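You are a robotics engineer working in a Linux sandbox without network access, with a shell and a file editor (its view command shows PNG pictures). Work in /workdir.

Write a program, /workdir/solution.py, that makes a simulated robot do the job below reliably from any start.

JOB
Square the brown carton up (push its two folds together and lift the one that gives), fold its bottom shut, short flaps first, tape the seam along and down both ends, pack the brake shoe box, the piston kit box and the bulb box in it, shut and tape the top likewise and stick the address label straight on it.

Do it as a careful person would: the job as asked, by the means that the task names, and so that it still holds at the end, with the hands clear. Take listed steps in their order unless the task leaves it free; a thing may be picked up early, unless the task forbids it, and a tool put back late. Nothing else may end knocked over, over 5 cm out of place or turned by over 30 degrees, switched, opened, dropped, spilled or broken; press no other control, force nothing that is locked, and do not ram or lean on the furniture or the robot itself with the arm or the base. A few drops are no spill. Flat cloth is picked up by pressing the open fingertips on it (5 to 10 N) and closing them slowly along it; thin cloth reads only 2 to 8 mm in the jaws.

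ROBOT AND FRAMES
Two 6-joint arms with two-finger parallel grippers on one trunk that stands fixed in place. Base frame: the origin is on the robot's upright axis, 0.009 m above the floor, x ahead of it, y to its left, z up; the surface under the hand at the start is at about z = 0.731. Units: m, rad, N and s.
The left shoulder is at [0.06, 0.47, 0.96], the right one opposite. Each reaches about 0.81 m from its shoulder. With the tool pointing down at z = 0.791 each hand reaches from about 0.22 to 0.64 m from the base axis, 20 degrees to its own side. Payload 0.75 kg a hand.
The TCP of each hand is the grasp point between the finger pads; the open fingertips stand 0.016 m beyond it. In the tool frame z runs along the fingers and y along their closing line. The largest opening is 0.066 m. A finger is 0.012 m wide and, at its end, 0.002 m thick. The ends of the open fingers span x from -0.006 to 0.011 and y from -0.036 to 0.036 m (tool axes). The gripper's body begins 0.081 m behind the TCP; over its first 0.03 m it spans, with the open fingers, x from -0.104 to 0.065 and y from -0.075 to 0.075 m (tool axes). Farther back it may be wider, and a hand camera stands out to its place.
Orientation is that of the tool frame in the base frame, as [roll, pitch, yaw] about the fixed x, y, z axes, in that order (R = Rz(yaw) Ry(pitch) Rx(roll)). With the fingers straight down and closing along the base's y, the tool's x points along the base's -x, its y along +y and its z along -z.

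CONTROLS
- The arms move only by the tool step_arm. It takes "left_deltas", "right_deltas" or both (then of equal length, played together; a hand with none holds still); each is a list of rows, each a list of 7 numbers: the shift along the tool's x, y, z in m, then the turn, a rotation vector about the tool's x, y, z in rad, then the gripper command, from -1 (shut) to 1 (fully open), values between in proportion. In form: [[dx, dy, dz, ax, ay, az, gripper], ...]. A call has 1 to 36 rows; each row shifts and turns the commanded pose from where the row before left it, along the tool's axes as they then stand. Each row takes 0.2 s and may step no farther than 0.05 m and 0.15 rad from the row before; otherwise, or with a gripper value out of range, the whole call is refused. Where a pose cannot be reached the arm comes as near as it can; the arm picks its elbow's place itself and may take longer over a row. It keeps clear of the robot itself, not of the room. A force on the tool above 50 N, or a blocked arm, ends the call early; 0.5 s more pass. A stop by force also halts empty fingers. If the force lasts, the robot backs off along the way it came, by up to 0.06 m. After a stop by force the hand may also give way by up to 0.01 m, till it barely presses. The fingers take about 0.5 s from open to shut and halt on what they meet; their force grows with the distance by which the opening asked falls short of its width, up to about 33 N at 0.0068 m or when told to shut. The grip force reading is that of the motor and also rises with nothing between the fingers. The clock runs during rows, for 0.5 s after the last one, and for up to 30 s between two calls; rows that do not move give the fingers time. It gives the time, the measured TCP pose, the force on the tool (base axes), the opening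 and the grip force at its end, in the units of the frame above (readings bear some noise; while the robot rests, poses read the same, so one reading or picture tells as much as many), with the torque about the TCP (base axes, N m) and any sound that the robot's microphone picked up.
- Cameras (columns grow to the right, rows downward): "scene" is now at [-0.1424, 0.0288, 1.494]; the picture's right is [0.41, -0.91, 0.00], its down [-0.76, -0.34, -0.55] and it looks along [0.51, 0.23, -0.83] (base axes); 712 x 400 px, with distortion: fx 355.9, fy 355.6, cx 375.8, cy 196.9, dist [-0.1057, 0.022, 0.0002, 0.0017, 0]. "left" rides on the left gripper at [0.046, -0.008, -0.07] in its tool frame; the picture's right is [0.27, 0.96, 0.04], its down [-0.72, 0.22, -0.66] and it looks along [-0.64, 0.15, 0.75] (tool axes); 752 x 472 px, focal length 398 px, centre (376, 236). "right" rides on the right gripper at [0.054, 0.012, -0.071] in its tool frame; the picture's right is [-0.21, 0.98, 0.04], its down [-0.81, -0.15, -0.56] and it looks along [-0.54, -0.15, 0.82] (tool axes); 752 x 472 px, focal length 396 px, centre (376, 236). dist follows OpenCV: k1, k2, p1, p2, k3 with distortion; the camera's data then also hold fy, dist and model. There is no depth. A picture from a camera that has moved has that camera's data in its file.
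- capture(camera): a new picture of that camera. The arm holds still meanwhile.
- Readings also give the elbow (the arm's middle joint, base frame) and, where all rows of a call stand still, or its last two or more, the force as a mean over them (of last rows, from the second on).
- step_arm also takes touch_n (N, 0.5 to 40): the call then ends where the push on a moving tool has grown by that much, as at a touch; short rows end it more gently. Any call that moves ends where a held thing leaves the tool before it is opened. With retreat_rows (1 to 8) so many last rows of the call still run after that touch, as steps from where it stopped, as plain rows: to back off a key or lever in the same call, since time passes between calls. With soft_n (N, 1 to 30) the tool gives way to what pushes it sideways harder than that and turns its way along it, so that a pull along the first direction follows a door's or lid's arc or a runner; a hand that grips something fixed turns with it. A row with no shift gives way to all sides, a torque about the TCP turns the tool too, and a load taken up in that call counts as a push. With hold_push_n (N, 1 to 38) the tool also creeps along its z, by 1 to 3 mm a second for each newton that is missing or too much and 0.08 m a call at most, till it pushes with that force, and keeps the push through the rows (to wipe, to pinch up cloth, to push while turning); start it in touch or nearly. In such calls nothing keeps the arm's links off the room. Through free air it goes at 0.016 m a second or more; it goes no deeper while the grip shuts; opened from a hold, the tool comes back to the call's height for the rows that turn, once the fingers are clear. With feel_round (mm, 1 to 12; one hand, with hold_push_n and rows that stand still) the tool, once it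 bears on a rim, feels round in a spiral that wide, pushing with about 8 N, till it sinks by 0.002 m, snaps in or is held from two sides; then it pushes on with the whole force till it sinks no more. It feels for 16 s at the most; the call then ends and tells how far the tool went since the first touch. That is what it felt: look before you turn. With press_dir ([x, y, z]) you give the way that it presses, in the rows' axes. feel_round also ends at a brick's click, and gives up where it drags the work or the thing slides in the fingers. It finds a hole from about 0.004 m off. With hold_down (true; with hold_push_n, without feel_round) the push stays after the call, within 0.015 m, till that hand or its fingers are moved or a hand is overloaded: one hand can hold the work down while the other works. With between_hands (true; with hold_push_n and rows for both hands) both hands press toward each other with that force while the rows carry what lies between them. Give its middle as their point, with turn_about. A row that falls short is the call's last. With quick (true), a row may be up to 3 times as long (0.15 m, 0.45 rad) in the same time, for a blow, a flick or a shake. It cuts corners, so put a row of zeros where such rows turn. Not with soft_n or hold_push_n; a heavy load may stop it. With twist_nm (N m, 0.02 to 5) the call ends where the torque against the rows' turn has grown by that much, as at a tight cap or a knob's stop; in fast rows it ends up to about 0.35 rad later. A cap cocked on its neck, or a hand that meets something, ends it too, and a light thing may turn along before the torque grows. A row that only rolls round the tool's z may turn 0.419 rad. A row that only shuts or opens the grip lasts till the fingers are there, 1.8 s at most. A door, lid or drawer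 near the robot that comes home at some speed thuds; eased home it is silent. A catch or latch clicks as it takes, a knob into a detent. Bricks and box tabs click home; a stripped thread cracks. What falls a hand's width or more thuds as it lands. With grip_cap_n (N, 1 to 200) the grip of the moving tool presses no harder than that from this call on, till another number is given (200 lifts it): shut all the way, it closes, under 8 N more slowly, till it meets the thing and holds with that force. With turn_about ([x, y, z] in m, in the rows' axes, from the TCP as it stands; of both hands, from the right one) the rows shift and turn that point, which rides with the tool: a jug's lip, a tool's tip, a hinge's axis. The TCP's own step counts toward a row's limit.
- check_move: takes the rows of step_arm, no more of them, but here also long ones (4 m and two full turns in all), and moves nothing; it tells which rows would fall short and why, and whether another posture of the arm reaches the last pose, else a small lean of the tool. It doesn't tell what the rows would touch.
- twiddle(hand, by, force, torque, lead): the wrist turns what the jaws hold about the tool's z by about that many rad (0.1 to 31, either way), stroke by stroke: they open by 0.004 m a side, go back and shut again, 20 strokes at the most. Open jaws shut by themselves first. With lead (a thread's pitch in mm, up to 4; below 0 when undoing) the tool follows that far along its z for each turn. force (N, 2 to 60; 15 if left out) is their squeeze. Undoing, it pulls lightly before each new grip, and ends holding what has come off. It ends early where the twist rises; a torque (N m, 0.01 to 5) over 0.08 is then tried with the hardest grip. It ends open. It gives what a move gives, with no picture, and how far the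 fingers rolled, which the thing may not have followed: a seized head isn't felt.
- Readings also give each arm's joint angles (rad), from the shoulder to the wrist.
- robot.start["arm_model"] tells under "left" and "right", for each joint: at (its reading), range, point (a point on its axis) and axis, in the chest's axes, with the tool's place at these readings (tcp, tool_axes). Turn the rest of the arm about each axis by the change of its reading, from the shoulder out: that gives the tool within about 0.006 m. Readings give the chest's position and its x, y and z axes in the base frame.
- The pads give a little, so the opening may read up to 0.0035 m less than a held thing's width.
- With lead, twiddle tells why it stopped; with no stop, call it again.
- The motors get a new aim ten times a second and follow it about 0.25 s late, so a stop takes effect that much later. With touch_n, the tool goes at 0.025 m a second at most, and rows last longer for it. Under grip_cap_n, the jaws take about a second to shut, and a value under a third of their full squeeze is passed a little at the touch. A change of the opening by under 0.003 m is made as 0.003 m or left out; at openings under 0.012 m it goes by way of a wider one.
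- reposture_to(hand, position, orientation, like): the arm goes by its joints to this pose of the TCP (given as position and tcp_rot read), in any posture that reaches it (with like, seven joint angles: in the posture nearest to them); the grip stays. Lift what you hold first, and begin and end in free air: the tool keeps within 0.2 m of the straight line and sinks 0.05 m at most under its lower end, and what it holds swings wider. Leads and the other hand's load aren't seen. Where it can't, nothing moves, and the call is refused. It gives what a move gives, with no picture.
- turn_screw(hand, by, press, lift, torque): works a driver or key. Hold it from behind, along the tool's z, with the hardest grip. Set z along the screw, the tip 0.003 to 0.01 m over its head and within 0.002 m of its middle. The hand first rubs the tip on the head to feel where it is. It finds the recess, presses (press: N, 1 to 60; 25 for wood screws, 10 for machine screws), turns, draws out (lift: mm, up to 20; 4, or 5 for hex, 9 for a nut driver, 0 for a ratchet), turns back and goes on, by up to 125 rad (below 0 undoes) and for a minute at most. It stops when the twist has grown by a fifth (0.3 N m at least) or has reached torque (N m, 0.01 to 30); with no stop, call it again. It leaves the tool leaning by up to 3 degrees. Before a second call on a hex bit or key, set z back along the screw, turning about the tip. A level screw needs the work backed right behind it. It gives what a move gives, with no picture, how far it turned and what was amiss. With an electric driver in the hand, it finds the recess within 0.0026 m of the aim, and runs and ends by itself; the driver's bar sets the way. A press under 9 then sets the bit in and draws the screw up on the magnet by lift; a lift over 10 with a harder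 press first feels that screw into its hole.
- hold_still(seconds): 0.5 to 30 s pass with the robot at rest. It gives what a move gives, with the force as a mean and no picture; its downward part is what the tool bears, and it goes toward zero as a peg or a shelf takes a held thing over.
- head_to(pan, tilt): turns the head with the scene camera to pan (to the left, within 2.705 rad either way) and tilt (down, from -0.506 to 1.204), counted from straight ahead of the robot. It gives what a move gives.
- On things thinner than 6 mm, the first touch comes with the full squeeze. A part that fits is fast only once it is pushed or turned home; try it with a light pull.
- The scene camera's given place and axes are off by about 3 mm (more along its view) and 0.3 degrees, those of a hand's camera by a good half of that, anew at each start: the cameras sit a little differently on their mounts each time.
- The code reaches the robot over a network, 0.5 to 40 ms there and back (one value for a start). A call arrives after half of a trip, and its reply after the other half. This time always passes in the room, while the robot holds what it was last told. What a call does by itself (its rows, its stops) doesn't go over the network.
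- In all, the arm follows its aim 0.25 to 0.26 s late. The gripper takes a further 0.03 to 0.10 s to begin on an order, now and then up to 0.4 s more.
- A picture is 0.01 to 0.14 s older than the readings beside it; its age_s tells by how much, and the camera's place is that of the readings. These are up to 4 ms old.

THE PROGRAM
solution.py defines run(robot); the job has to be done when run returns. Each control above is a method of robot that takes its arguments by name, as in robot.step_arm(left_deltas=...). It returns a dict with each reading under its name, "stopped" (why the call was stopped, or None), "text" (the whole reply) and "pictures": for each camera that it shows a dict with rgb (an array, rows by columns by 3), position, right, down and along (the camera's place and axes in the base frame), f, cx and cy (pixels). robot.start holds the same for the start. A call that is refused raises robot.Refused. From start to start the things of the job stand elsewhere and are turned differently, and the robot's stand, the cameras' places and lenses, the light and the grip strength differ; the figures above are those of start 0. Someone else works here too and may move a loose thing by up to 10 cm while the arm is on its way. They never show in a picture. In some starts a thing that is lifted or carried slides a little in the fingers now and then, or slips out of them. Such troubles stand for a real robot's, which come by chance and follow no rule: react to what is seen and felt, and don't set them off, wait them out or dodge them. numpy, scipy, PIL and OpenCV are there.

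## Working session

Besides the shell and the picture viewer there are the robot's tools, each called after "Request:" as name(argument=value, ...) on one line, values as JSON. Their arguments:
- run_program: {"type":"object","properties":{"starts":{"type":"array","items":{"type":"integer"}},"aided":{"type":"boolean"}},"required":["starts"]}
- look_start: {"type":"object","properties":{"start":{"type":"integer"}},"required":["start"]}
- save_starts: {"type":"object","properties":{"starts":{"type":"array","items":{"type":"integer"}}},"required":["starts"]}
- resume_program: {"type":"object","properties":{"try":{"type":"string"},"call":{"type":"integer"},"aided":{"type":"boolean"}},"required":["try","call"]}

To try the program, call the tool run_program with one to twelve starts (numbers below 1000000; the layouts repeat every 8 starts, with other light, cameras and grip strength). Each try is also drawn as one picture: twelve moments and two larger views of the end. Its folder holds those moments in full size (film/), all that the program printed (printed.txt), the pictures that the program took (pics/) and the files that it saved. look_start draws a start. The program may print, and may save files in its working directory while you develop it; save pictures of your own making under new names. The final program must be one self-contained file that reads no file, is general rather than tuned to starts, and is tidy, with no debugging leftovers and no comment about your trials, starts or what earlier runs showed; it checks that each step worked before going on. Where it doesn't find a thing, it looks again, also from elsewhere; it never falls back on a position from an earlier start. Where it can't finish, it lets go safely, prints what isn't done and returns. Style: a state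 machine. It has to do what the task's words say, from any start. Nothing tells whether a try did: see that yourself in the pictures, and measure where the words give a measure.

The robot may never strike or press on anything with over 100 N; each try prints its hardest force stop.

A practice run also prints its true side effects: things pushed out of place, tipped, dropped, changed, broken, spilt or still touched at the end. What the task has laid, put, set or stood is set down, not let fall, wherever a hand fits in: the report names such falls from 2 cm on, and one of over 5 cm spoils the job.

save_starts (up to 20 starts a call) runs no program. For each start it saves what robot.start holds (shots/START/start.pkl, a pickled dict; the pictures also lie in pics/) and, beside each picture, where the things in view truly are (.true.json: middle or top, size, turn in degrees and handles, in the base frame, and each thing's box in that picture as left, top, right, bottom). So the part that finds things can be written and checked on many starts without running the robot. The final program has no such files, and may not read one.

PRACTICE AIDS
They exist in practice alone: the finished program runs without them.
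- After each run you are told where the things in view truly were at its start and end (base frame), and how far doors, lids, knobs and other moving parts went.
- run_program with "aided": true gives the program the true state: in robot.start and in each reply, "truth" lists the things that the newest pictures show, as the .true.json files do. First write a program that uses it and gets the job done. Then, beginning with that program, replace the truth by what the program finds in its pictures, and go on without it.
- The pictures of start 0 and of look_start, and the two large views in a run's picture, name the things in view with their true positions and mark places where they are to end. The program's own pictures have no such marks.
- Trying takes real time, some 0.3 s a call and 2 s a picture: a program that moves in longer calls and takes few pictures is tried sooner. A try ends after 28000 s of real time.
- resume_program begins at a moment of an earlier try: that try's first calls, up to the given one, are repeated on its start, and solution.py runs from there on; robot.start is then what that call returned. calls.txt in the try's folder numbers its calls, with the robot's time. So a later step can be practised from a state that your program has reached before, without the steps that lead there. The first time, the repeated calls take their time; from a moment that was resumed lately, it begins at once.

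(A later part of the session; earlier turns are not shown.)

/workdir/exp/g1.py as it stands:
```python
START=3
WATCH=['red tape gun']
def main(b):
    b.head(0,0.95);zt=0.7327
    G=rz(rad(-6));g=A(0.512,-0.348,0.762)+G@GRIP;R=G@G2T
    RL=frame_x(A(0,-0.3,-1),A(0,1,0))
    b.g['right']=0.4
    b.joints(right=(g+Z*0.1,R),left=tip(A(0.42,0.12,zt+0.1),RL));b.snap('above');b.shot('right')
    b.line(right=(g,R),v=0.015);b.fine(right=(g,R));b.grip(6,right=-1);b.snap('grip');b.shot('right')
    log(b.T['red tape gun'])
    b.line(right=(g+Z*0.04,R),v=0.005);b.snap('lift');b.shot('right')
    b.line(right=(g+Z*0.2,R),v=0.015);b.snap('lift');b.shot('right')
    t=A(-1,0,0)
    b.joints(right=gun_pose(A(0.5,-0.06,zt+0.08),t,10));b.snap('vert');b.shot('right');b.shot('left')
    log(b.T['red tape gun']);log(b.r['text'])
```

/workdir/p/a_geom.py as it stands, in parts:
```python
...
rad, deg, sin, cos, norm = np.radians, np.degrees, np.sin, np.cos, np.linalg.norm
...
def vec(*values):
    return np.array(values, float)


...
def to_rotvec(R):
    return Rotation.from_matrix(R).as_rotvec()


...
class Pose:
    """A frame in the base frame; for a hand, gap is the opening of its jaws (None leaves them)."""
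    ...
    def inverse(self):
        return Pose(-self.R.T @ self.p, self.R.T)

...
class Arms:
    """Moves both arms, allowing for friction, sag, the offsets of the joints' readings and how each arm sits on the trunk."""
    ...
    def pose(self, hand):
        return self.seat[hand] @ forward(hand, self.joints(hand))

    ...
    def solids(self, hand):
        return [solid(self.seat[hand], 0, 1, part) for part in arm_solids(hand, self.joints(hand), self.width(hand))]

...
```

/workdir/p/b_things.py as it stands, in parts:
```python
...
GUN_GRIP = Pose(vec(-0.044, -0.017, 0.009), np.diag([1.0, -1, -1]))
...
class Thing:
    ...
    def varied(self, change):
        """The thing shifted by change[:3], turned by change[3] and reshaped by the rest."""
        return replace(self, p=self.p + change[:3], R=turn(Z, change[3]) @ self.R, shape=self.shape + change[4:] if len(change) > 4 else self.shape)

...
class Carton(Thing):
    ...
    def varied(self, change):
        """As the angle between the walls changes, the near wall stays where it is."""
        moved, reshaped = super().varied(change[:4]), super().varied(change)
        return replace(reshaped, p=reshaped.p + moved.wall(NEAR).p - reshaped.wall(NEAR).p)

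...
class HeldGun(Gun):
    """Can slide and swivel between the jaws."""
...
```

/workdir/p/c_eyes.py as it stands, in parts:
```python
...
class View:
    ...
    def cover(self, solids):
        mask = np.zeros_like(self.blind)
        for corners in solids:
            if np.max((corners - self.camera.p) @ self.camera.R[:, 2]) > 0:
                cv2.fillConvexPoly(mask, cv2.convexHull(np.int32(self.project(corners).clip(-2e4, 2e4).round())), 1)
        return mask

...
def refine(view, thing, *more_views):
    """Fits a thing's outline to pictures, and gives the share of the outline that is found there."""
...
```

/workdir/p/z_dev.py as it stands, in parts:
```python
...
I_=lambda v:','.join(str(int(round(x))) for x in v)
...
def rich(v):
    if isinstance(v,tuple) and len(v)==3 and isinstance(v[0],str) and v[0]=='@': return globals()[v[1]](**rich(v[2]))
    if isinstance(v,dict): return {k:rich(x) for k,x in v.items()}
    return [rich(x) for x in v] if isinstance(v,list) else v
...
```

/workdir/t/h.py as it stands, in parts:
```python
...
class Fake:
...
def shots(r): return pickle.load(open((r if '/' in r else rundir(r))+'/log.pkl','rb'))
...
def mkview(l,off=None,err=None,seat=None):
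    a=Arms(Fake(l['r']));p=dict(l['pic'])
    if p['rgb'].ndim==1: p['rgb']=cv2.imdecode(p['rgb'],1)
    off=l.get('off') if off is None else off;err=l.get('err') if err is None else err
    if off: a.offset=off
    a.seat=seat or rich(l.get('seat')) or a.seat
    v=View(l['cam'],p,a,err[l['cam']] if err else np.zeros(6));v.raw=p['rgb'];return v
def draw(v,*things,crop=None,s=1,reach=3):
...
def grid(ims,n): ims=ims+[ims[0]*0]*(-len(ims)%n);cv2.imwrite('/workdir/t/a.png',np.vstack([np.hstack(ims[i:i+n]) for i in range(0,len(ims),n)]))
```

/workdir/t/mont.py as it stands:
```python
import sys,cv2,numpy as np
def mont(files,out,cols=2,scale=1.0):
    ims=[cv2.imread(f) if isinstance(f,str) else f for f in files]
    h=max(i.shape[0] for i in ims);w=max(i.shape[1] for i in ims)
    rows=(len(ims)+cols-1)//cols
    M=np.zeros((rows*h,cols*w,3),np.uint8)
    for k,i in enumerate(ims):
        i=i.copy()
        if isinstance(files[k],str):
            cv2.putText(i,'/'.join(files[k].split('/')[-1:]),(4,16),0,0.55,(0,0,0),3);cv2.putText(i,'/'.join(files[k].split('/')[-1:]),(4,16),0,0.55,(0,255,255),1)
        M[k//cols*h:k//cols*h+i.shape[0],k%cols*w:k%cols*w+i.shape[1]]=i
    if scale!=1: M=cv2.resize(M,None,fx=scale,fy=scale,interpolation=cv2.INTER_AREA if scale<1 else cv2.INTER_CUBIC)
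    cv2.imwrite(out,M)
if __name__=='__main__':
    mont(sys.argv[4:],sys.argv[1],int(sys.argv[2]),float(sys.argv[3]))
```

```bash
cd /workdir && sed -n 331,620p p/d_job.py; cat p/z_dev.py
```

```text
        lid, start = carton.lid(), carton.flap_deg(FAR)
        u, w = carton.R[:, 0], carton.R[:, 1]

        def hold(up):
            return fingertips(lid.at(-0.052, 0.012, up - 0.016), turn(u, rad(14)) @ axes(dipped(-u, 67), -w), WIDE, y=0.035)

        def roll(a, b):
            arms.sweep(lambda s: {'left': pinch(carton, 'left', FAR, a + (b - a) * s)}, 1 + int(abs(b - a) / 4))

        grip = pinch(carton, 'left', FAR, start, 0.04)
        arms.swing(left=[grip.back(0.08).moved(Z * 0.03), grip, pinch(carton, 'left', FAR, 80)], right=hold(0.14))
        arms.line(left=grip.back(0.05))
        arms.line(left=grip, right=hold(0.06))
        arms.jaws('left', 0, 15)
        arms.line(0.005, right=hold(0))
        note('held')  #D
        roll(start, 44)
        note('44')  #D
        arms.line(0.01, right=hold(0.14))
        roll(44, 76)
        arms.swing(right=PARK['right'])
        self.carton = carton.folded(0, 88, 70, 88)
        return 'fold_near'

    def fold_near(self):
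        arms, carton = self.arms, self.look()
        start = carton.flap_deg(NEAR)

        def push(angle_deg, force, off=0.0):
            flap, R = carton.flap(NEAR, rad(angle_deg)), axes(dipped(carton.R[:, 1], 45 + angle_deg / 7), -carton.R[:, 0])
            along, lever = mix((-0.058, 0.063), (-0.008, 0.047), np.interp(angle_deg, [50, 90], [0, 1]))
            return arms.pressing('right', fingertips(flap.at(along, -CARD / 2 - off, lever), R, 0), flap.R[:, 1] * force)

        arms.swing(right=[push(start, 0, 0.05).moved(Z * 0.06), push(90, 0)])
        arms.line(right=push(start, 0, 0.012))
        arms.line(0.005, right=push(start, 3))
        arms.sweep(lambda s: {'right': push(start + (90 - start) * s, 4)}, 18)
        arms.line(0.004, right=push(90, 9))
        note('near')  #D
        held, crease = arms.goal('left'), carton.flap(FAR, 0).p
        arms.sweep(lambda s: {'left': nudge(vec(0, 0, 0, *carton.R[:, 0] * rad(-38 * s)), crease) @ held}, 10)
        arms.jaws('left', 0.03)
        arms.line(left=arms.goal('left').back(0.07))
        arms.line(left=arms.goal('left').moved(Z * 0.06))
        self.carton = carton.folded(90, 90, 35, 90)
        return 'hold_flaps'

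    def hold_flaps(self):
        """The left hand presses the far flap down again and spreads its fingers over the seam, which frees the right."""
        arms, carton = self.arms, self.look()
        u, start = carton.R[:, 0], carton.flap_deg(FAR)

        def push(angle_deg, force, off=0.0, gap=0.0, lean_deg=12):
            flap, R = carton.flap(FAR, rad(angle_deg)), turn(u, rad(-lean_deg)) @ axes(dipped(u, 62), -Z)
            pose = fingertips(flap.at(0.05, -CARD / 2 - off, 0.047), R, gap, x=0.009, y=gap / 2 + 0.001)
            return arms.pressing('left', pose, flap.R[:, 1] * force)

        arms.swing(left=push(start, 0, 0.012).back(0.08))
        arms.line(left=push(start, 0, 0.012))
        arms.line(0.005, push(start, 1))
        arms.sweep(lambda s: {'left': push(start + (90 - start) * s, 1 + 4 * s)}, 11)
        note('pinned')  #D
        arms.sweep(lambda s: {'left': push(90, 5, 0, 0.052 * s)}, 8)
        note('open')  #D
        arms.line(0.004, push(90, 14, 0, 0.052, 0))
        note('pressed')  #D
        arms.line(0.01, right=arms.pose('right').back(0.05).moved(u * 0.02))
        arms.swing(right=arms.aim['right'] - vec(0.6, 0.1, 0, 0, 0, 0))
        arms.swing(right=PARK['right'])
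        self.carton = carton.folded(90, 90, 90, 90)
        return 'take_gun'

    def take_gun(self):
        self.gun = self.inspect('right', self.eyes.follow(self.gun), 0.3)
        arms, grip = self.arms, gun_grip(self.gun, 0.036)
        arms.swing(right=grip.back(0.2))
        arms.line(right=grip.back(0.09))
        self.eyes.confirm(self.gun, 'right')
        arms.line(0.01, right=grip)
        require(0.018 < arms.jaws('right', 0) < 0.025, 'the jaws have missed the handle of the tape gun')
        gun, self.hold = grip @ GUN_GRIP.inverse(), GUN_GRIP
        self.gun = replace(self.gun, p=gun.p, R=gun.R)
        arms.sweep(lambda s: {'right': gun.moved(Z * 0.22 * s * s) @ self.hold}, 24)
        require(arms.width('right') > 0.018, 'the tape gun has slipped out')
        return 'tape'

    def tape(self):
        """Rolls up the right end, along the seam and down the left end, and tips the gun onto its blade to cut."""
        arms, carton = self.arms, self.look()
        lid, u = carton.lid(), carton.R[:, 0]
        end, top = LENGTH / 2 + CARD + ROLLER_RADIUS, ROLLER_RADIUS
        bias, now = np.zeros(2), [end + 0.03, 0.03, -30, 0, 0]

        def at(along, height, lean_deg, push_u, push_z):
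            along, height = vec(along, height) + bias
            pose = arms.pressing('right', gun_at(lid, along, height, lean_deg) @ self.hold, u * push_u + Z * push_z, lid.at(along, 0, height))
            return {'right': arms.pressing('right', pose, Z * GUN_WEIGHT, (pose @ self.hold.inverse()).p)}

        def roll(*key, step=0.005, rest=1, feel=None):
            count = 1 + int(max(norm(np.subtract(key, now)[:2]) / step, abs(key[2] - now[2]) / 3))
            arms.sweep(lambda s: at(*mix(now, key, s)), count, rest)
            now[:] = key
            roller = lid.R.T @ ((arms.pose('right') @ self.hold.inverse()).at(*GUN_ROLLER) - lid.p)
            TAPE.append(f"{I_([key[0]*1000, key[1]*1000])}>{I_(roller * 1000 - vec(key[0], 0, key[1]) * 1000)}{'!' * (arms.width('right') > 0.0226)}{''.join(w[0] for w in ' '.join(SPY.snd).split())}"); SPY.snd = []  #D
            if feel is not None:
                bias[feel] = roller[2 * feel] - key[feel]
                require(abs(bias[feel]) < 0.02, 'the roller does not find the carton')

        arms.swing(right=[gun_at(lid, *key) @ self.hold for key in (now[:3], (end, -0.04, -42), (0, 0, 10), (-end, -0.04, 60))])
        note('ready', 'right')  #D
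        roll(end + 0.015, -0.041, -42, 0, 0, step=0.015)
        arms.heard = ''
        for height, force in ((-0.041, 5.5), (-0.039, 6.5), (-0.035, 7)):
            if 'rip' not in arms.heard:
                roll(end, height, -42, -force, 0, rest=4, feel=0)
        roll(end, -0.022, -42, -6, 0, rest=2, feel=0)
        roll(end, -0.002, -42, -6, 0, rest=2)
        roll(end - 0.003, top + 0.008, -32, -3, 0)
        bias[0] /= 2
        roll(end - 0.016, top + 0.006, -26, -1, 0)
        roll(end - 0.024, top, -22, 0, -6, feel=1)
        roll(0.07, top, -15, 0, -6, feel=1)
        arms.line(0.01, left=arms.pose('left').moved(Z * 0.04 - u * 0.01))
        arms.swing(left=steady(lid, 0.03))
        arms.line(0.005, left=arms.pressing('left', steady(lid, 0), -Z * 16))
        note('hold')  #D
        roll(0, top, 8, 0, -6, feel=1)
        roll(-0.06, top, 25, 0, -6, feel=1)
        roll(-0.105, top, 40, 0, -5, feel=1)
        bias[0] = 0
        roll(-end - 0.004, top - 0.003, 52, 0, -3)
        roll(-end - 0.004, -0.015, 62, 0, 0)
        roll(-end, -0.016, 62, 5.5, 0, rest=3, feel=0)
        roll(-end, -0.036, 62, 5.5, 0, rest=2, feel=0)
        roll(-end, -0.054, 59, 5.5, 0, rest=3)
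        note('end')  #D
        roll(-end, -0.053, 35, 4, 0)
        roll(-end - 0.025, -0.05, 25, 0, 0)
        roll(-end - 0.04, 0.06, 15, 0, 0, step=0.012)
        roll(0.1, 0.1, 0, 0, 0, step=0.02)
        arms.line(0.01, left=steady(lid, 0.05))
        return 'put_gun'

    def put_gun(self):
        arms, grip = self.arms, Pose(self.gun.p, self.gun.R) @ self.hold
        arms.swing(left=PARK['left'], right=grip.moved(Z * 0.25))
        arms.sweep(lambda s: {'right': grip.moved(Z * 0.25 * (1 - s) ** 2)}, 22, rest=2)
        arms.jaws('right', 0.036)
        self.hold = None
        arms.line(right=grip.moved(Z * 0.2))
        arms.swing(right=PARK['right'])
        return 'check_tape'

    def check_tape(self):
        arms, lid = self.arms, self.look().lid()
        on_top = tape_runs(self.eyes.view(), lid.at(-0.102, 0, 0), lid.at(0.102, 0, 0), lid.R[:, 1])
        edges = {hand: lid.at(SIDE[hand] * (LENGTH / 2 + CARD), 0, 0) for hand in HANDS}
        arms.swing(**{hand: viewing(hand, edges[hand] - Z * 0.03, aside_deg, 38, 0, 0.22) for hand, aside_deg in zip(HANDS, (0, 50))})
        on_ends = [tape_runs(self.eyes.view(hand), edge - Z * 0.01, edge - Z * 0.032, lid.R[:, 1]) for hand, edge in edges.items()]
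        arms.swing(**PARK)
        require(on_top and all(on_ends), 'the tape does not run along the whole seam and down both ends')
        self.to_do.pop(0)
        return 'take_label' if self.upright else 'tip_over'

    def tip_over(self):
        self.carry(REST_PLACE, (60, 12, 12, 0), (-30, 12, 12, 0.03),
                   lambda carton: clamp(carton.at(0, -0.036, -0.026), heading(carton.R[:, 0]), 80, (12, 12), 0.01).items())
        return 'set_upright'

    def set_upright(self):
        def needs(carton):
            carton = replace(carton, R=carton.R * (1, -1, -1))
            return [('left', box_slot(carton, slot, self.boxes[0].size, height)) for slot, height in ((0, 0.21), (0, 0.06), (-1, 0.06))]

        self.carry(PACK_PLACE, (80, 12, 12, 0.036), (-10, 13, 13, 0.026), needs)
        self.carton = Carton(self.carton.p, self.carton.R * (1, -1, -1), vec(np.pi - self.carton.shape[0], 0, 0, 0, 0, np.pi / 2))
        self.upright = True
        return 'pick_box'

    def pick_box(self):
        """Takes the nearest box; one that cannot be taken as it must be held in the carton is first brought closer."""
        self.boxes = sorted(map(self.eyes.follow, self.boxes), key=lambda box: box.p[0])
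        box = self.boxes[0] = self.inspect('left', self.boxes[0])
        arms, blocks = self.arms, self.blocks(but=box) + self.carton.blocks()

        def best(grips):
            return roomiest('left', [grip for grip in grips if grip.gap <= max(WIDE + 0.012, box.size[1] + 0.018)], blocks, 0.005)

        grip = best(box_grip(box, way, lean) for way in (1, -1) for lean in range(0, 21, 4))
        fetch = room('left', grip, blocks) < 0
        log('room', room('left', grip, blocks), grip.gap)  #D
        if fetch:
            grip = best(box_grip(box, way, lean, box.size[0] - 0.025, dip, bite) for bite in (BOX_BITE, 0.014)
                        for way in (1, -1) for lean in range(0, 29, 2) for dip in (65, 80, 55, 45))
        arms.swing(left=grip.back(0.09))
        self.eyes.confirm(box, 'left')
        arms.line(0.01, left=grip, rest=2)
        note('around', None)  #D
        require(abs(arms.jaws('left', 0, 7.5) - box.size[1]) < 0.009, f'the jaws have missed the {box.name}')
        note('grip', 'left')  #D
        if fetch:
            nearer = level(heading(SHOULDER['left'] - box.p) + 0.3) * 0.09
            arms.line(0.006, left=arms.goal('left').moved(nearer + Z * 0.002))
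            arms.jaws('left', WIDE)
            arms.line(0.01, left=arms.goal('left').back(0.09))
            arms.swing(left=PARK['left'])
            self.boxes[0] = box.varied(vec(*nearer, 0))
            return 'pick_box'
        arms.line(0.008, left=arms.goal('left').back(0.03).moved(Z * 0.04))
        note('lifted', 'left')  #D
        return 'place_box'

    def place_box(self):
        arms, carton = self.arms, self.look()
        size, slot = self.boxes[0].size, (0, -1, 1)[len(self.boxes) - 1]

        def above(height):
            return box_slot(carton, slot, size, height)

        arms.swing(left=above(0.21).moved(carton.R @ vec(-0.25, 0.05, 0)))
        arms.line(left=above(0.21))
        note('over')  #D
        arms.sweep(lambda s: {'left': above(0.21 - 0.17 * s)}, 14)
        arms.line(0.005, left=above(0), rest=3)
        note('down')  #D
        arms.jaws('left', size[1] + 0.01)
        arms.sweep(lambda s: {'left': above(0.2 * s)}, 16)
        arms.line(left=above(0.21).moved(carton.R @ vec(-0.25, 0.05, 0)))
        note('out')  #D
        arms.swing(left=PARK['left'])
        self.boxes.pop(0)
        return 'pick_box' if self.boxes else 'shift'

    def shift(self):
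        self.carry(WORK_PLACE, (0, 13, 13, 0.033), (0, 13, 13, 0), self.work_needs)
        self.to_do.pop(0)
        return 'fold_short'

    def take_label(self):
        arms, label = self.arms, self.inspect('left', self.eyes.follow(self.label))
        along = label.R[:, 0]
        grip = fingertips(label.at(0.014 - LABEL_LENGTH / 2, 0, 0), axes(dipped(along, 18), label.R[:, 1]), 0.02, x=0)
        arms.swing(left=grip.back(0.06).moved(Z * 0.1))
        arms.line(left=grip.back(0.04))
        arms.line(0.006, left=grip)
        arms.jaws('left', 0)
        grip = replace(grip, gap=0)
        arms.line(0.006, left=grip.moved(Z * 0.05 - along * 0.08))
        arms.line(0.01, left=grip.moved(Z * 0.14 - along * 0.13))
        return 'lay_label'

    def lay_label(self):
        arms, carton = self.arms, self.look()
        lid, u, w = carton.lid(), carton.R[:, 0], carton.R[:, 1]

        def left(angle_deg, gap=0.0):
            spot = lid.at(LABEL_LENGTH / 2 - 0.1 * cos(rad(angle_deg)), 0, 0.005 + 0.1 * sin(rad(angle_deg)))
            return fingertips(spot, axes(dipped(u, 22), w), gap, x=0)

        arms.swing(left=left(35).moved(Z * 0.04))
        arms.line(0.01, left=left(35).moved(Z * 0.01))
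        arms.sweep(lambda s: {'left': left(35 * (1 - s))}, 15)
        arms.jaws('left', 0.008)
        arms.line(0.004, left=left(0, 0.008).moved(-u * 0.03))
        arms.line(left=left(0, 0.008).moved(-u * 0.08 + Z * 0.08))
        return 'rub_label'

    def rub_label(self):
        arms, lid = self.arms, self.look().lid()
        spots = [fingertips(lid.at(along, 0, 0), axes(dipped(lid.R[:, 0], 50), -Z), 0.04, x=0.009) for along in np.linspace(0.047, -0.047, 6)]
        arms.swing(left=spots[-1].moved(Z * 0.06))
        for spot in spots:
            arms.line(left=spot.moved(Z * 0.012))
            arms.line(0.006, left=arms.pressing('left', spot, -Z * 9), rest=2)
            arms.line(0.01, left=spot.moved(Z * 0.015))
        arms.line(left=spots[-1].moved(Z * 0.08))
        arms.swing(**PARK)
        return 'done'


import pickle, base64, traceback, time, zlib
np.set_printoptions(precision=4,suppress=True,linewidth=200)
DEVOFF={0:[[0.32,0,-0.45,-0.54,1.11,-2.83],[-1.31,-0.1,-0.1,3.11,0.6,-1.52]],3:[[0.56,-0.14,0.57,-0.97,-1.76,-2.38],[0.9,-0.33,0.94,-0.86,-3.14,3.08]]}
def log(*a):
    with open('log.txt','a') as f: print(*a,file=f)
I_=lambda v:','.join(str(int(round(x))) for x in v)
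class Spy:
    def __init__(s,robot): s.r=robot;s.start=robot.start;s.Refused=robot.Refused;s.n=DEV['call'];s.shots=[];s.T={};s.seen={};s.moved=set();s.saves=[];s.trace=[];s.job=None;s.snd=[]
    def __getattr__(s,name):
        def f(**k):
            r=getattr(s.r,name)(**k);s.n+=1
            if name=='capture':
                a=s.job.arms;p=dict(r['pictures'][k['camera']]);p['rgb']=cv2.imencode('.png',p['rgb'])[1].ravel()
                s.shots.append(dict(cam=k['camera'],tag=s.job.state,pic=p,off=dict(a.offset),seat=plain(a.seat),err=dict(s.job.eyes.mount_error),job=plain({k:v for k,v in s.job.__dict__.items() if k not in('arms','eyes')}),r={k:v for k,v in {**a.reply,**r}.items() if k not in('pictures','truth')},truth=r.get('truth'),n=s.n))
                s.seen={t['name'].replace('brown carton ',''):t for t in r.get('truth') or []};s.T.update(s.seen)
            else:
                s.moved|={h for h in HANDS if h+'_deltas' in k}
                s.trace.append((s.n,s.job.state,{h:(s.job.arms.aim[h]-s.job.arms.offset[h],s.job.arms.command(h),s.job.arms.lead[h],0,h+'_deltas' in k) for h in HANDS},{k:v for k,v in r.items() if k not in('pictures','truth')}))
                if r.get('stopped'): log('  STOP',s.n,r['stopped'])
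                s.snd+=[l[7:] for l in r['text'].split('\n') if l.startswith('heard')]
                ex=[l for l in r['text'].split('\n') if not any(k in l for k in('time_s','_position','tcp_rot','_force','mean force','torque:','gripper_w','joint angles','elbow:','chest','head pan','joints allow','stops so','stopped in','heard'))]
                if ex and name!='check_move': log('  note',s.n,ex)
            return r
        return f
def note(tag='',cam='scene',*more):
    a=SPY.job.arms;T=SPY.seen if cam=='' else {}
    if cam and DEV['pics']: SPY.capture(camera=cam);SPY.shots[-1]['tag']=tag;T=SPY.seen
    log(' ',f'[{len(SPY.shots)-1}]' if cam is not None else '',tag,*[f"{h[0]}({I_(a.pose(h).p*1000)}) lag({I_(a.lag(h)*1000)}) F({I_(a.reply[h+'_force'])}) w{a.width(h)*1000:.0f}" for h in HANDS if h in SPY.moved],'|',
        *['sq%.0f'%(180-t['now'] if 'back' in n else t['now']) for n,t in T.items() if 'wall' in n][:1],*sorted(f"{''.join(w[0] for w in n.split()[1::-1])}{t['now']:.0f}" for n,t in T.items() if 'flap' in n and abs(t['now'])>1.5 and not(SPY.job.upright and 'bottom' in n and t['now']>88)),
        *[f"{n[:3]}({I_(vec(*T[n]['centre'])*1000)}){T[n].get('yaw',0):.0f}/{T[n].get('tilt','')}" for n in DEV['watch'] if n in T],*SPY.snd,*more);SPY.moved=set();SPY.snd=[]
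def seen(g,f,share,*more):
    SPY.shots[-1].update(guess=plain(g),found=plain(f),tag='look '+f.name)
    note(f"look {f.name[:5]}({I_([*f.p*1000,deg(heading(f.R[:,0]))])}) by({I_([*(f.p-g.p)[:2]*1000,deg(wrap(heading(f.R[:,0])-heading(g.R[:,0])))])}) {I_(deg(f.shape)) if np.ndim(f.shape) else ''} {share:.2f}",'',*more)
TAPE=[]
def checkpoint(job):
    if TAPE: log('  roll',*TAPE);TAPE.clear()
    d={k:v for k,v in job.__dict__.items() if k not in('arms','eyes')}
    SPY.saves.append((job.state,SPY.n,pickle.dumps((plain(d),plain({k:v for k,v in job.arms.__dict__.items() if k not in('robot','reply')}),plain({k:v for k,v in job.eyes.__dict__.items() if k not in('robot','arms')}),SPY.T)),{k:v for k,v in job.arms.reply.items() if k!='pictures'}))
    log(f"== {len(SPY.saves)-1} {job.state} call {SPY.n} t={job.arms.reply['time_s']:.0f}")
    if len(SPY.saves)>DEV['count'] or sum(job.troubles.values())>DEV['troubles'] or (len(SPY.saves)>1 and job.state==DEV['stop']): raise KeyboardInterrupt
def plain(v):
    if hasattr(v,'__dataclass_fields__'): return ('@',type(v).__name__,plain(v.__dict__))
    if isinstance(v,dict): return {k:plain(x) for k,x in v.items()}
    return [plain(x) for x in v] if isinstance(v,list) else v
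def rich(v):
    if isinstance(v,tuple) and len(v)==3 and isinstance(v[0],str) and v[0]=='@': return globals()[v[1]](**rich(v[2]))
    if isinstance(v,dict): return {k:rich(x) for k,x in v.items()}
    return [rich(x) for x in v] if isinstance(v,list) else v
def run(robot):
    global SPY
    SPY=Spy(robot);job=SPY.job=Job(SPY)
    if DEV['saved']:
        a,b,c,SPY.T=pickle.loads(base64.b64decode(DEV['saved']));job.__dict__.update(rich(a));job.arms.__dict__.update(rich(b));job.eyes.__dict__.update(rich(c))
    if DEV['state']: job.state=DEV['state']
    job.troubles=Counter()
    try: job.run()
    except KeyboardInterrupt: pass
    except Exception: log(traceback.format_exc()[-700:]);print('EXCEPTION')
    pickle.dump(SPY.shots,open('log.pkl','wb'));pickle.dump((SPY.saves,SPY.trace),open('saves.pkl','wb'))
```

```bash
cd /workdir && cat t/h.py; cat LD; cat mk2; cat t/v.py; ./LD 088_start18
```

```text
import sys,types,pickle,glob,json,time,os,numpy as np
m=types.ModuleType('sol');sys.modules['sol']=m
exec(compile(''.join(open(f).read() for f in sorted(glob.glob('/workdir/p/*.py'))),'s','exec'),m.__dict__);from sol import *
sys.path.insert(0,'/workdir/t');from mont import mont
class Fake:
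    def __init__(s,r): s.start=r
def rundir(r): return sorted(glob.glob('/workdir/runs/'+r+'*'))[-1]
def shots(r): return pickle.load(open((r if '/' in r else rundir(r))+'/log.pkl','rb'))
from scipy.optimize import least_squares
def mkview(l,off=None,err=None,seat=None):
    a=Arms(Fake(l['r']));p=dict(l['pic'])
    if p['rgb'].ndim==1: p['rgb']=cv2.imdecode(p['rgb'],1)
    off=l.get('off') if off is None else off;err=l.get('err') if err is None else err
    if off: a.offset=off
    a.seat=seat or rich(l.get('seat')) or a.seat
    v=View(l['cam'],p,a,err[l['cam']] if err else np.zeros(6));v.raw=p['rgb'];return v
def draw(v,*things,crop=None,s=1,reach=3):
    im=v.raw[...,::-1].copy();im[v.blind>0]=im[v.blind>0]*0.7+np.array([50,0,0]);im=cv2.resize(im,None,fx=s,fy=s,interpolation=cv2.INTER_CUBIC if s>1 else cv2.INTER_AREA)
    for t in things:
        W,N=v.outline(t.solids())
        for p in v.project(W@np.vstack(t.solids())): cv2.circle(im,tuple(np.int32((p+.5)*s)),1,(0,0,255),-1)
        for p in v.edges(t,reach).pixels: cv2.circle(im,tuple(np.int32((p+.5)*s)),1,(0,255,0),-1)
    if crop:
        c=np.int32(v.project(things[0].p)*s);w,h=np.int32(np.array(crop)*s);im=cv2.getRectSubPix(im,(int(w),int(h)),(float(c[0]),float(c[1])))
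    return im
def flat_truth(T):
    T={t['name'].replace('brown carton ',''):t for t in T} if isinstance(T,list) else T
    u=level(rad(T['brown carton']['yaw']));u*=-np.sign(u[1]);R=np.column_stack([u,Z,np.cross(u,Z)])
    return Carton(vec(*T['brown carton']['centre'])+R@(level(rad(2))*0.075+Y*0.002),R,rad([2,0,0,0,0,0]))
def diff(a,b,per=np.pi): return f"d({I_((a.p-b.p)*1000)}) {deg(wrap(heading(a.R[:,0])-heading(b.R[:,0]),per)):.1f}"
def final(r,i=-1):
    sv,tr=pickle.load(open(rundir(r)+'/saves.pkl','rb'));a,b,c,T=pickle.loads(sv[i][2]);return rich(a),rich(b),rich(c),T
def cal76(n):
    "views, carton, and truth moved into the calibrated frame"
    off,err,seat,c=pickle.load(open('/workdir/t/cal76.pkl','rb'))[n];c=rich(c);L=shots(f'076_start{n}');V=[mkview(l,off,err,rich(seat)) for l in L];T=final(f'076_start{n}')[3]
    for v,l in zip(V,L): v.tag=l['tag']
    T={**json.load(open('/workdir/t/extra.json'))[str(n)],**T};t=flat_truth(T);G=Pose(c.p,c.R)@Pose(t.p,t.R).inverse()
    return V,c,{k:G@Pose(vec(*x['centre']),turn(Z,rad(x['yaw']))) for k,x in T.items() if x.get('yaw') is not None and 'centre' in x},T
def wire(v,solids,im=None,col=(0,255,0)):
    im=v.raw[...,::-1].copy() if im is None else im
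    for s in solids: cv2.polylines(im,[cv2.convexHull(np.int32(v.project(s)*16))],True,col,1,cv2.LINE_AA,4)
    return im
def cut(im,c,w,h,s=1): return cv2.resize(cv2.getRectSubPix(im,(w,h),tuple(map(float,c))),None,fx=s,fy=s,interpolation=cv2.INTER_CUBIC)
def grid(ims,n): ims=ims+[ims[0]*0]*(-len(ims)%n);cv2.imwrite('/workdir/t/a.png',np.vstack([np.hstack(ims[i:i+n]) for i in range(0,len(ims),n)]))
#!/usr/bin/env python3
# log with unchanged tokens dropped. LD [run] [-p keep positions]
import sys,glob,re
a=[x for x in sys.argv[1:] if x[0]!='-']
run=sorted(glob.glob('/workdir/runs/'+(a[0] if a else '')+'*'))[-1];last={}
for l in open(run+'/log.txt'):
    l=l.rstrip()
    if '|' in l:
        h,t=l.split('|',1);out=[]
        if '-p' not in sys.argv: h=re.sub(r' F\([^)]*\)','',re.sub(r' ([lr])\([^)]*\) lag',r' \1',h))
        for w in t.split():
            m=re.match(r'([a-z]{3}\(|sq|[bt][lrfb])(.*)',w)
            if m and re.search(r'\d',w):
                v=[int(x) for x in re.findall(r'-?\d+',w)];o=last.get(m.group(1))
                if o and len(o)==len(v) and max(abs(x-y) for x,y in zip(o,v))<=1: continue
                last[m.group(1)]=v
            out.append(w)
        l=h+'| '+' '.join(out)
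    print(l[:260])
#!/usr/bin/env python3
# mk2 [-r RUN -i SAVE] [-state S] [-stop S] [-n count] [-w watch,..] [-q] [-final]
import argparse,glob,pickle,base64,re
ap=argparse.ArgumentParser()
for o in('-r','-state','-stop'): ap.add_argument(o)
ap.add_argument('-i',type=int,default=-1);ap.add_argument('-n',type=int,default=999);ap.add_argument('-t',type=int,default=0);ap.add_argument('-w',default='brown carton');ap.add_argument('-q',action='store_true');ap.add_argument('-final',action='store_true')
a=ap.parse_args();F=sorted(glob.glob('/workdir/p/*.py'))
if a.final: s=''.join(l for f in F if 'dev' not in f for l in open(f) if not l.rstrip().endswith('#D')).rstrip()+'\n'
else:
    D=dict(troubles=a.t,call=0,saved=None,state=a.state,stop=a.stop,count=a.n,watch=a.w.split(','),pics=not a.q,reply=None)
    if a.r:
        run=sorted(glob.glob('/workdir/runs/'+a.r+'*'))[-1];st,n,blob,r=pickle.load(open(run+'/saves.pkl','rb'))[0][a.i]
        D.update(call=n,saved=base64.b64encode(blob).decode());pickle.dump(r,open('/tmp/reply.pkl','wb'));print('resume',run.split('/')[-1],'call',n,st)
    s=''.join(open(f).read() for f in F)+f'DEV={D!r}\n'
open('/workdir/solution.py','w').write(s);compile(s,'solution.py','exec')
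# view shots of the newest (or given) run: v.py [run] sel crop scale cols
import sys,glob,pickle,os,cv2,numpy as np,argparse
sys.path.insert(0,'/workdir/t')
from mont import mont
ap=argparse.ArgumentParser();ap.add_argument('-r');ap.add_argument('-i');ap.add_argument('-c');ap.add_argument('-s',type=float,default=1);ap.add_argument('-n',type=int,default=3);ap.add_argument('-l',action='store_true');ap.add_argument('-cam')
a=ap.parse_args()
run=sorted(glob.glob('/workdir/runs/*'+(a.r or '')+'*'),key=os.path.getmtime)[-1]
if a.l and os.path.exists(run+'/log.txt'): print(open(run+'/log.txt').read())
L=list(enumerate(pickle.load(open(run+'/log.pkl','rb'))))
if a.cam: L=[l for l in L if l[1]['cam'] in a.cam]
if a.i: L=eval(f'L[{a.i}]') if ':' in a.i else [L[int(i)] for i in a.i.split(',')]
ims=[];size=None
for k,l in L:
    im=l['pic']['rgb'];im=(cv2.imdecode(im,1) if im.ndim==1 else im)[...,::-1].copy()
    if a.c:
        x,y,w,h=map(int,a.c.split(','))
        if l['cam']=='scene': im=im[y:y+h,x:x+w]
        size=(int(w*a.s),int(h*a.s))
    s=a.s if size is None else min(size[0]/im.shape[1],size[1]/im.shape[0])
    im=cv2.resize(im,None,fx=s,fy=s,interpolation=cv2.INTER_CUBIC if s>1 else cv2.INTER_AREA)
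    for c,t in(((0,0,0),3),((0,255,255),1)): cv2.putText(im,f"{k} c{l.get('n')} {l['tag']}",(3,14),0,0.45,c,t)
    ims.append(im)
mont(ims,'/workdir/t/a.png',a.n)
== 0 survey call 0 t=0
shares 100,98,97,99,98,99,97,99,99,96,98,97,95,81,91,96,72,99
tape gun 0.96
brake shoe box 0.53
piston kit box 0.86
bulb box 0.85
label 1.0
== 1 square call 42 t=78
  [18] look carto(441,-121,740,-93) by(0,0,0) 2,0,-1,1,-1,1 0.99 l(1,0,0) w66 r(-1,0,1) w66 | sq2 bro(442,-44,735)-92/0
{'left': (0, 0.053), 'right': (0.01, 0.036)} 0.06
  [19] look carto(441,-121,740,-92) by(0,0,0) 2,1,0,1,-1,1 0.99 l(1,0,-3) w53 r(0,0,0) w36 | confirm
  [20] up l(-16,-27,9) w53 r(-6,22,5) w36 | sq13 bro(443,-40,736)-92/0
  [21] 80 l(-6,-8,3) w53 r(-3,3,-3) w36 | sq81 bro(443,-100,742)-92/4
  [22] 102 l(-3,-4,1) w53 r(-2,-1,-7) w36 | sq106 bro(443,-101,744)-92/4 0.004885881269391495
  [23] off l(3,-1,6) w53 | sq101 bro(443,-100,735)-92/0
  [24] gone l(-1,0,1) w53 | 
  [25] 136 r(2,-7,-9) w36 | sq135
== 2 check_square call 66 t=124
  [26] look carto(442,-117,811,-92) by(1,-1,0) 80,1,2,1,0,1 0.95 l(0,1,-1) w53 r(1,-1,0) w36 | sq79
== 3 stand call 67 t=124
  [27] look carto(442,-117,811,-92) by(0,0,0) 80,1,2,1,0,1 0.95 | 
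  [28] look carto(443,-117,811,-92) by(0,0,0) 80,1,2,1,0,1 0.95 l(1,0,-1) w43 r(1,-1,0) w43 | confirm
  [29] lifted l(-7,-10,14) w43 r(-5,10,4) w43 | bro(443,-101,753)-92/5
  [30] moved l(-1,-3,1) w43 r(-11,15,1) w43 | bro(314,-107,889)-61/92
== 4 true_up call 84 t=161
  [31] look carto(386,-82,859,-60) by(1,3,3) 71,-1,2,2,1,0 0.95 l(0,0,-1) w43 r(0,0,0) w43 | sq72 bro(308,-96,860)-60/90
  [32] true l(1,-1,2) w66 r(-7,11,3) w66 | sq90 bro(317,-120,861)-60/90
== 5 fold_short call 98 t=190
  [33] look carto(385,-83,859,-60) by(-1,-2,0) 89,0,1,2,0,1 0.93 l(1,0,-1) w66 r(0,-1,-1) w66 | 
  [34] 35 l(0,0,-2) w0 r(-6,8,0) w0 | bl37 br32
  [35] 65 l(0,1,-6) w0 r(-5,5,-2) w0 | bl66 br67
  [36] 100 l(-1,3,-10) w0 r(-2,0,-4) w0 | bl99 br104
  [37] 142 l(-1,4,-8) w0 r(2,-4,-2) w0 | bl139 br145
== 6 fold_far call 117 t=227
  [38] look carto(385,-83,859,-60) by(0,0,0) 89,-1,69,1,68,1 0.96 l(0,0,-1) w0 r(1,-1,0) w0 | bl73 br75
  [39] held l(1,1,0) w3 r(2,-2,-4) w66 | sq88 bl102 br100
  [40] 44 l(-4,-2,-4) w4 | bb36 bro(315,-119,860)-59/89
== 7 fold_near call 131 t=255
  [41] look carto(387,-87,859,-56) by(2,-4,4) 87,-3,85,68,88,2 0.96 l(0,2,-7) w4 r(-1,0,0) w66 | bb68 bl87 br89 bro(319,-123,859)-57/89
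  [42] near r(2,-8,-13) w0 | sq91 bb73 bf90 bl90 tf8 bro(333,-129,859)-53/90
== 8 hold_flaps call 142 t=276
  [43] look carto(391,-78,859,-52) by(4,9,4) 84,90,90,39,90,8 0.80 l(0,1,0) w30 | bb40
  [44] pinned l(-3,1,-11) w0 | bb89
  [45] open l(-7,-2,-12) w53 | 
  [46] pressed l(-10,2,-26) w53 | 
== 9 take_gun call 157 t=300
  [47] look tape (537,-431,762,-31) by(0,0,0)  0.96 r(0,-1,-1) w0 | tf10 bro(331,-131,859)-53/90
  [48] look tape (535,-431,762,-30) by(-2,0,0)  0.66 r(-1,0,-2) w66 | 
  [49] look tape (535,-429,762,-30) by(0,2,0)  0.81 r(-1,-1,-1) w36 | confirm
== 10 tape call 166 t=320
  [50] look carto(393,-86,859,-53) by(2,-8,-1) 91,89,89,87,90,11 0.80 r(0,-1,9) w22 | 
  [51] ready r(0,-2,11) w22 | 
  [52] hold l(-1,4,-28) w0 r(-1,1,-5) w22 | bf53 tb6 tf3 bro(339,-125,860)-53/90
  [53] end r(6,-3,6) w23 | 
  roll 142,-41>3,0,-2 126,-41>1,-2,-4 126,-39>-1,-2,-7 126,-35>-4,-2,-6 126,-22>-6,-3,-9 126,-2>-8,-2,-9 124,20>-13,-1,-1 110,19>-8,0,1 103,12>-4,-1,3 70,12>-2,0,4 0,12>0,2,5 -60,12>2,1,6 -105,12>1,1,5 -130,10>-3,-2,-3 -130,-15>0,0,6 -126,-16>3,0,3 -126,-36>6,
== 11 put_gun call 199 t=386
== 12 check_tape call 206 t=408
  [54] look carto(400,-81,859,-50) by(7,5,4) 88,49,89,88,90,3 0.94 l(0,-1,-1) w0 r(0,1,-1) w36 | sq89 bb53 bl88 bro(342,-128,860)-50/90
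  tape 96,95,93,94,106,103,104,103,104,104,104,104,104,104,103,103,102,102,102,102,102,103,103,103,102,102,102,102,101,101,101,102,102,102,102,101
  tape 100,100,99,99,99
  tape 104,101,101,99,100
  [58] TROUBLE the tape does not run along the whole seam and down both ends l(1,-1,0) w66 r(0,0,-1) w66 | 
== 13 recover call 213 t=416
```

```bash
cd /workdir && cat > t/q1.py <<'E'
exec(open('/workdir/t/h.py').read())
ims=[]
for n in (16,17,18,19):
    L=shots(f'088_start{n}')
    for l in L:
        if l['tag']=='ready': ims.append(cv2.resize(mkview(l).raw[...,::-1],None,fx=.6,fy=.6,interpolation=cv2.INTER_AREA))
grid(ims,2)
E
OPENBLAS_NUM_THREADS=1 python3 t/q1.py; ls runs | tail -5; ls runs/088_start18*; grep roll runs/088_start1[6-9]*/log.txt
```

```text
087_start12
088_start16
088_start17
088_start18
088_start19
calls.txt
film
film.png
log.pkl
log.txt
pics
printed.txt
saves.pkl
solution.py
runs/088_start16/log.txt:  roll 142,-41>1,-1,-3 126,-41>1,0,-4r 126,-22>-1,-2,-10r 126,-2>-1,-2,-8r 124,20>-7,-1,-3 110,19>-2,0,-2 103,12>0,-1,1r 70,12>1,-2,0r 0,12>3,-1,-1rr -60,12>5,0,0rr -105,12>4,-1,0r -130,10>-2,-1,-8 -130,-15>1,0,0 -126,-16>5,0,-3r -126,-36>5,1,2 -126,-54>6,0,1r -126,-53>5,-1,-2s -152,-50>4,-2,-9 -166,60>7,0,-8 100,100>5,0,-3
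runs/088_start17/log.txt:  roll 142,-41>1,1,-1 126,-41>1,-1,-8r 126,-22>0,-2,-12r 126,-2>0,-2,-11r 124,20>-8,-2,-3r 110,19>-3,-1,-3 103,12>1,-1,2 70,12>3,-1,2r 0,12>3,-2,1rr -60,12>4,-1,-1rr -105,12>4,-1,-1r -130,10>-3,-3,-10 -130,-15>0,0,1 -126,-16>1,0,-5r -126,-36>1,1,2 -126,-54>1,0,0r -126,-53>0,0,-6s -152,-50>0,-2,-12 -166,60>1,0,-10 100,100>1,1,-5
runs/088_start18/log.txt:  roll 142,-41>3,0,-2 126,-41>1,-2,-4 126,-39>-1,-2,-7 126,-35>-4,-2,-6 126,-22>-6,-3,-9 126,-2>-8,-2,-9 124,20>-13,-1,-1 110,19>-8,0,1 103,12>-4,-1,3 70,12>-2,0,4 0,12>0,2,5 -60,12>2,1,6 -105,12>1,1,5 -130,10>-3,-2,-3 -130,-15>0,0,6 -126,-16>3,0,3 -126,-36>6,1,5 -126,-54>10,1,4! -126,-53>8,3,6! -152,-50>6,1,-2 -166,60>6,2,-1 100,100>6,2,0
runs/088_start19/log.txt:  roll 142,-41>1,0,-2 126,-41>1,-1,-4r 126,-22>0,-3,-7r 126,-2>0,-2,-8r 124,20>-7,0,0 110,19>-2,-1,-3 103,12>-3,0,-1r 70,12>3,-1,-1r 0,12>5,0,1rr -60,12>5,0,2rr -105,12>2,-2,3r -130,10>-4,-2,-5 -130,-15>-1,0,4 -126,-16>5,2,2r -126,-36>8,0,3r -126,-54>10,1,2 -126,-53>8,0,2 -152,-50>7,-3,-7 -166,60>7,0,-3s 100,100>7,0,0
```

View /workdir/t/a.png

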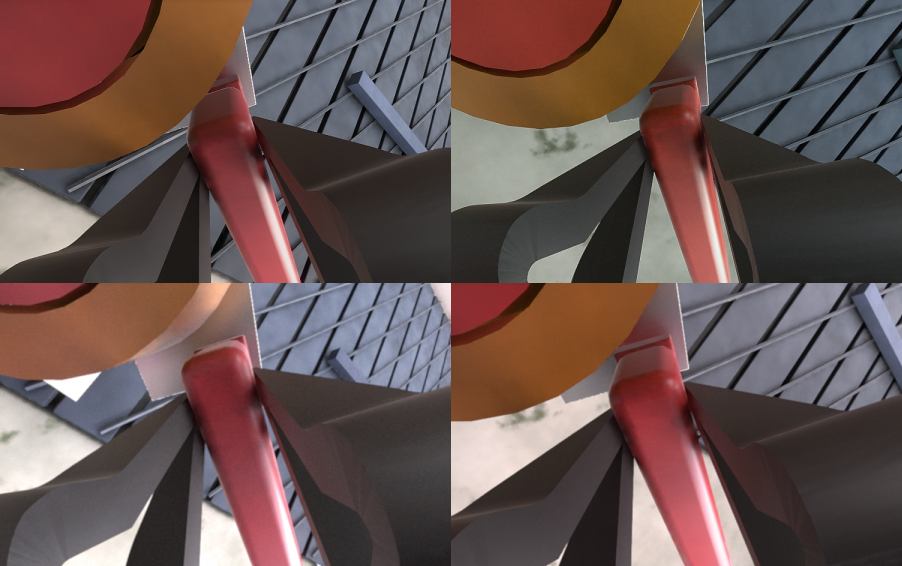

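```bash
cd /workdir && cat t/g1.py; ./LD 088_start16 | sed -n '/== 9/,$p'
```

```text
exec(open('/workdir/t/h.py').read())
ims=[]
for r,i,j in (('084',3,4),('084',5,6),('085',44,43)):
    L=shots(r);l=L[i];v=mkview(l);v.blind[:]=0;s=mkview(L[j])
    a=Arms(Fake(l['r']));a.offset=l['off'];a.seat=rich(l['seat']);H=a.pose('right')
    P=H@GUN_GRIP.inverse();g=HeldGun(P.p,P.R);t0=time.time()
    tint=np.clip(v.tint(g),0,0.06)-0.03
    g=max((g.varied(vec(x,0,z,0,p,0)) for x in np.arange(-.008,.009,.004) for z in np.arange(-.008,.017,.004) for p in rad(range(-12,31,3))),key=lambda g:tint[v.cover(g.solids()[:2])>0].sum())
    for more in ((),(s,)):
        f,share=refine(v,g,*more)
        I=Pose(f.p,f.R).inverse()@H
        print(I_(I.p*1000),deg(to_rotvec(I.R@GUN_GRIP.R)).round(1),round(share,2),round(time.time()-t0,1))
    ims+=[draw(v,f,s=0.5),draw(s,f,s=1,crop=(376,236))]
grid(ims[::2]+ims[1::2],3)
== 9 take_gun call 162 t=310
  [47] look tape (407,-458,760,-70) by(-1,1,-1)  0.85 r(1,0,0) w0 | bro(326,-130,857)-57/90
  [48] look tape (407,-456,760,-70) by(0,2,0)  0.65 r(1,0,1) w66 | 
  [49] look tape (407,-454,760,-70) by(-1,2,0)  0.82 r(2,0,1) w36 | confirm
== 10 tape call 171 t=329
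  [50] look carto(394,-82,857,-58) by(-3,-4,-2) 93,90,88,93,90,6 0.80 r(2,-2,5) w22 | 
  [51] ready r(1,0,5) w22 | 
  [52] hold l(-1,3,-27) w0 r(1,2,-4) w22 | bro(328,-129,857)-57/90
  [53] end r(11,-3,5) w22 | 
  roll 142,-41>1,-1,-3 126,-41>1,0,-4r 126,-22>-1,-2,-10r 126,-2>-1,-2,-8r 124,20>-7,-1,-3 110,19>-2,0,-2 103,12>0,-1,1r 70,12>1,-2,0r 0,12>3,-1,-1rr -60,12>5,0,0rr -105,12>4,-1,0r -130,10>-2,-1,-8 -130,-15>1,0,0 -126,-16>5,0,-3r -126,-36>5,1,2 -126,-54>6,0,1r
== 11 put_gun call 202 t=390
== 12 check_tape call 209 t=410
  [54] look carto(393,-83,857,-57) by(0,-1,2) 91,83,87,91,90,3 0.99 l(-1,-1,-2) w0 r(0,1,0) w36 | 
  tape 46,46,46,46,46,46,46,45,45,45,45,45,45,46,45,45,46,46,45,46,45,45,45,45,45,45,44,45,44,44,45,45,44,44,45
  tape 51,51,52,51,50
  tape 71,69,70,68,68
== 13 tip_over call 215 t=418
  [58] look carto(394,-83,857,-57) by(0,0,0) 91,83,87,91,90,2 0.99 l(0,0,-2) w66 r(1,0,1) w66 | 
  [59] look carto(394,-83,857,-57) by(0,0,0) 91,83,86,91,90,2 0.99 l(0,-1,1) w43 r(0,1,-2) w43 | confirm
  note 223 ["left hand out of reach, approached as far as the arm can: row 6 (row 6: the arm would meet the robot's body; short by 0.016 m and 0.0 rad)"]
  [60] lifted l(-3,-5,2) w43 r(-9,16,9) w43 | bro(334,-130,878)-59/90
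  [61] moved l(-5,-9,7) w43 r(-6,13,-1) w43 | bro(416,-84,908)-74/178
== 14 set_upright call 238 t=463
  [62] look carto(414,-80,810,-73) by(0,0,2) 91,87,87,91,90,3 1.00 l(0,0,-3) w43 r(0,0,0) w43 | bro(414,-84,886)-74/180
  [63] look carto(414,-81,810,-73) by(0,0,0) 91,90,87,91,90,3 0.99 l(0,0,0) w43 r(0,0,0) w43 | confirm
  [64] lifted l(-3,-7,8) w42 r(-9,13,4) w43 | bro(420,-85,908)-73/179
  [65] moved l(-1,-6,7) w43 r(-9,13,1) w42 | bro(395,-33,808)-79/90
== 15 pick_box call 259 t=505
  [66] look brake(372,168,731,-101) by(3,2,0) 51 0.59 l(1,0,0) w43 r(-1,-1,-1) w43 | bro(392,-31,783)-80/90
  [67] look pisto(482,195,731,64) by(1,0,2) 52 0.73 | 
  [68] look bulb (542,123,731,77) by(2,1,2) 51 0.64 | 
  [69] look brake(370,167,731,-101) by(-2,-1,0) 53 0.58 l(0,0,-2) w66 | 
room 0.01992786385511813 0.0664041696930886
  [70] look brake(371,166,731,-101) by(1,-1,0) 53 0.89 l(1,0,0) w66 | confirm
   around l(0,1,1) w66 | 
  [71] grip l(0,1,1) w50 | 
  [72] lifted l(0,-1,4) w50 | 
== 16 place_box call 271 t=522
  [73] look carto(316,-42,788,-79) by(-1,-2,1) 88,1,3,4,6,90 0.93 | 
  [74] over l(1,0,-1) w50 | 
  [75] down l(0,0,-3) w50 | bro(392,-31,785)-80/91
  [76] out l(0,0,-1) w60 | bro(386,-24,783)-77/90
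== 17 pick_box call 283 t=549
  [77] look pisto(482,195,731,64) by(0,0,1) 52 0.73 l(0,1,-1) w60 | 
  [78] look bulb (542,123,731,77) by(0,-1,0) 51 0.64 | 
  [79] look pisto(482,196,731,61) by(0,2,-3) 52 0.85 l(2,0,1) w66 | 
room 0.025053647412985058 0.06613838522449765
  [80] look pisto(483,196,731,61) by(1,0,0) 52 0.85 l(1,1,-1) w66 | confirm
   around l(0,1,-1) w66 | 
  [81] grip l(1,2,0) w50 | 
  [82] lifted l(1,1,5) w50 | 
== 18 place_box call 294 t=567
  [83] look carto(311,-39,788,-76) by(-5,3,3) 88,-2,1,4,4,90 0.90 | 
  [84] over l(0,0,-2) w50 | 
  [85] down l(0,0,-1) w50 | bro(385,-23,785)-76/91
  [86] out l(0,1,-2) w60 | bro(383,-22,783)-76/90
== 19 pick_box call 306 t=594
  [87] look bulb (542,123,731,77) by(0,0,0) 51 0.68 l(0,0,-2) w60 | 
  [88] look bulb (540,123,731,77) by(-1,0,0) 52 0.90 l(0,-1,-2) w66 | 
room 0.007585214865201979 0.05045770171707729
  [89] look bulb (541,123,731,76) by(0,-1,0) 52 0.80 l(-1,1,-2) w50 | confirm
   around l(-5,-5,-20) w46 | 
  [90] grip l(-2,3,-4) w35 | 
  [91] lifted l(-1,1,2) w35 | 
== 20 place_box call 316 t=610
  [92] look carto(308,-38,788,-75) by(-2,1,1) 88,-3,1,4,5,90 0.88 | 
  [93] over l(1,1,-1) w35 | 
  [94] down l(-1,0,-2) w35 | bro(382,-22,786)-76/91
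  [95] out l(-1,0,-2) w45 | bro(382,-23,783)-76/90
== 21 shift call 328 t=637
  [96] look carto(307,-38,788,-76) by(-2,-1,-1) 88,-3,1,4,5,90 0.87 l(0,0,-2) w45 | 
  [97] look carto(306,-39,788,-76) by(0,0,0) 87,-3,1,4,5,90 0.87 l(1,-1,3) w45 r(0,0,1) w43 | confirm
  STOP 335 stopped in row 7 (left hand): the force on the tool passed its limit at 50 N (the readings are from after the stop); the commanded pose is now the measured one
  [98] TROUBLE stopped in row 7 (left hand): the force on the tool passed its limit at 50 N (the readings are from after the stop); the commanded pose is now the measured one l(0,0,0) w45 r(0,0,0) w43 | bro(384,-24,783)-76/90
== 22 recover call 338 t=654
```

```bash
cd /workdir && cat > t/g2.py <<'E'
exec(open('/workdir/t/h.py').read())
ims=[]
for r in sys.argv[1:]:
    L=shots(r)
    for l in L:
      if l['tag']=='ready':
        v=mkview(l);v.blind[:]=0
        a=Arms(Fake(l['r']));a.offset=l['off'];a.seat=rich(l['seat']);H=a.pose('right')
        P=H@GUN_GRIP.inverse();g=HeldGun(P.p,P.R);t0=time.time()
        tint=np.clip(v.tint(g),0,0.06)-0.03
        g=max((g.varied(vec(x,0,z,0,p,0)) for x in np.arange(-.008,.009,.004) for z in np.arange(-.008,.017,.004) for p in rad(range(-12,31,3))),key=lambda g:tint[v.cover(g.solids()[:2])>0].sum())
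        f,share=refine(v,g)
        I=Pose(f.p,f.R).inverse()@H
        print(r,I_(I.p*1000),deg(to_rotvec(I.R@GUN_GRIP.R)).round(1),round(share,2),round(time.time()-t0,1),l['r']['right_gripper_force'],l['r']['right_gripper_width'])
        ims+=[draw(v,f,s=0.5)]
grid(ims,2)
E
OPENBLAS_NUM_THREADS=1 python3 t/g2.py 088_start16 088_start17 088_start18 088_start19
```

```text
088_start16 -45,-17,12 [0.3 6.1 0.4] 0.61 0.2 33.4 0.0216
088_start17 -45,-17,14 [0.4 3.5 0.7] 0.56 0.2 31.0 0.0217
088_start18 -45,-18,10 [ -0.4 -12.7  -0.4] 0.44 0.2 33.0 0.0218
088_start19 -44,-17,15 [-0.   5.3  0.2] 0.6 0.2 30.7 0.0216
```

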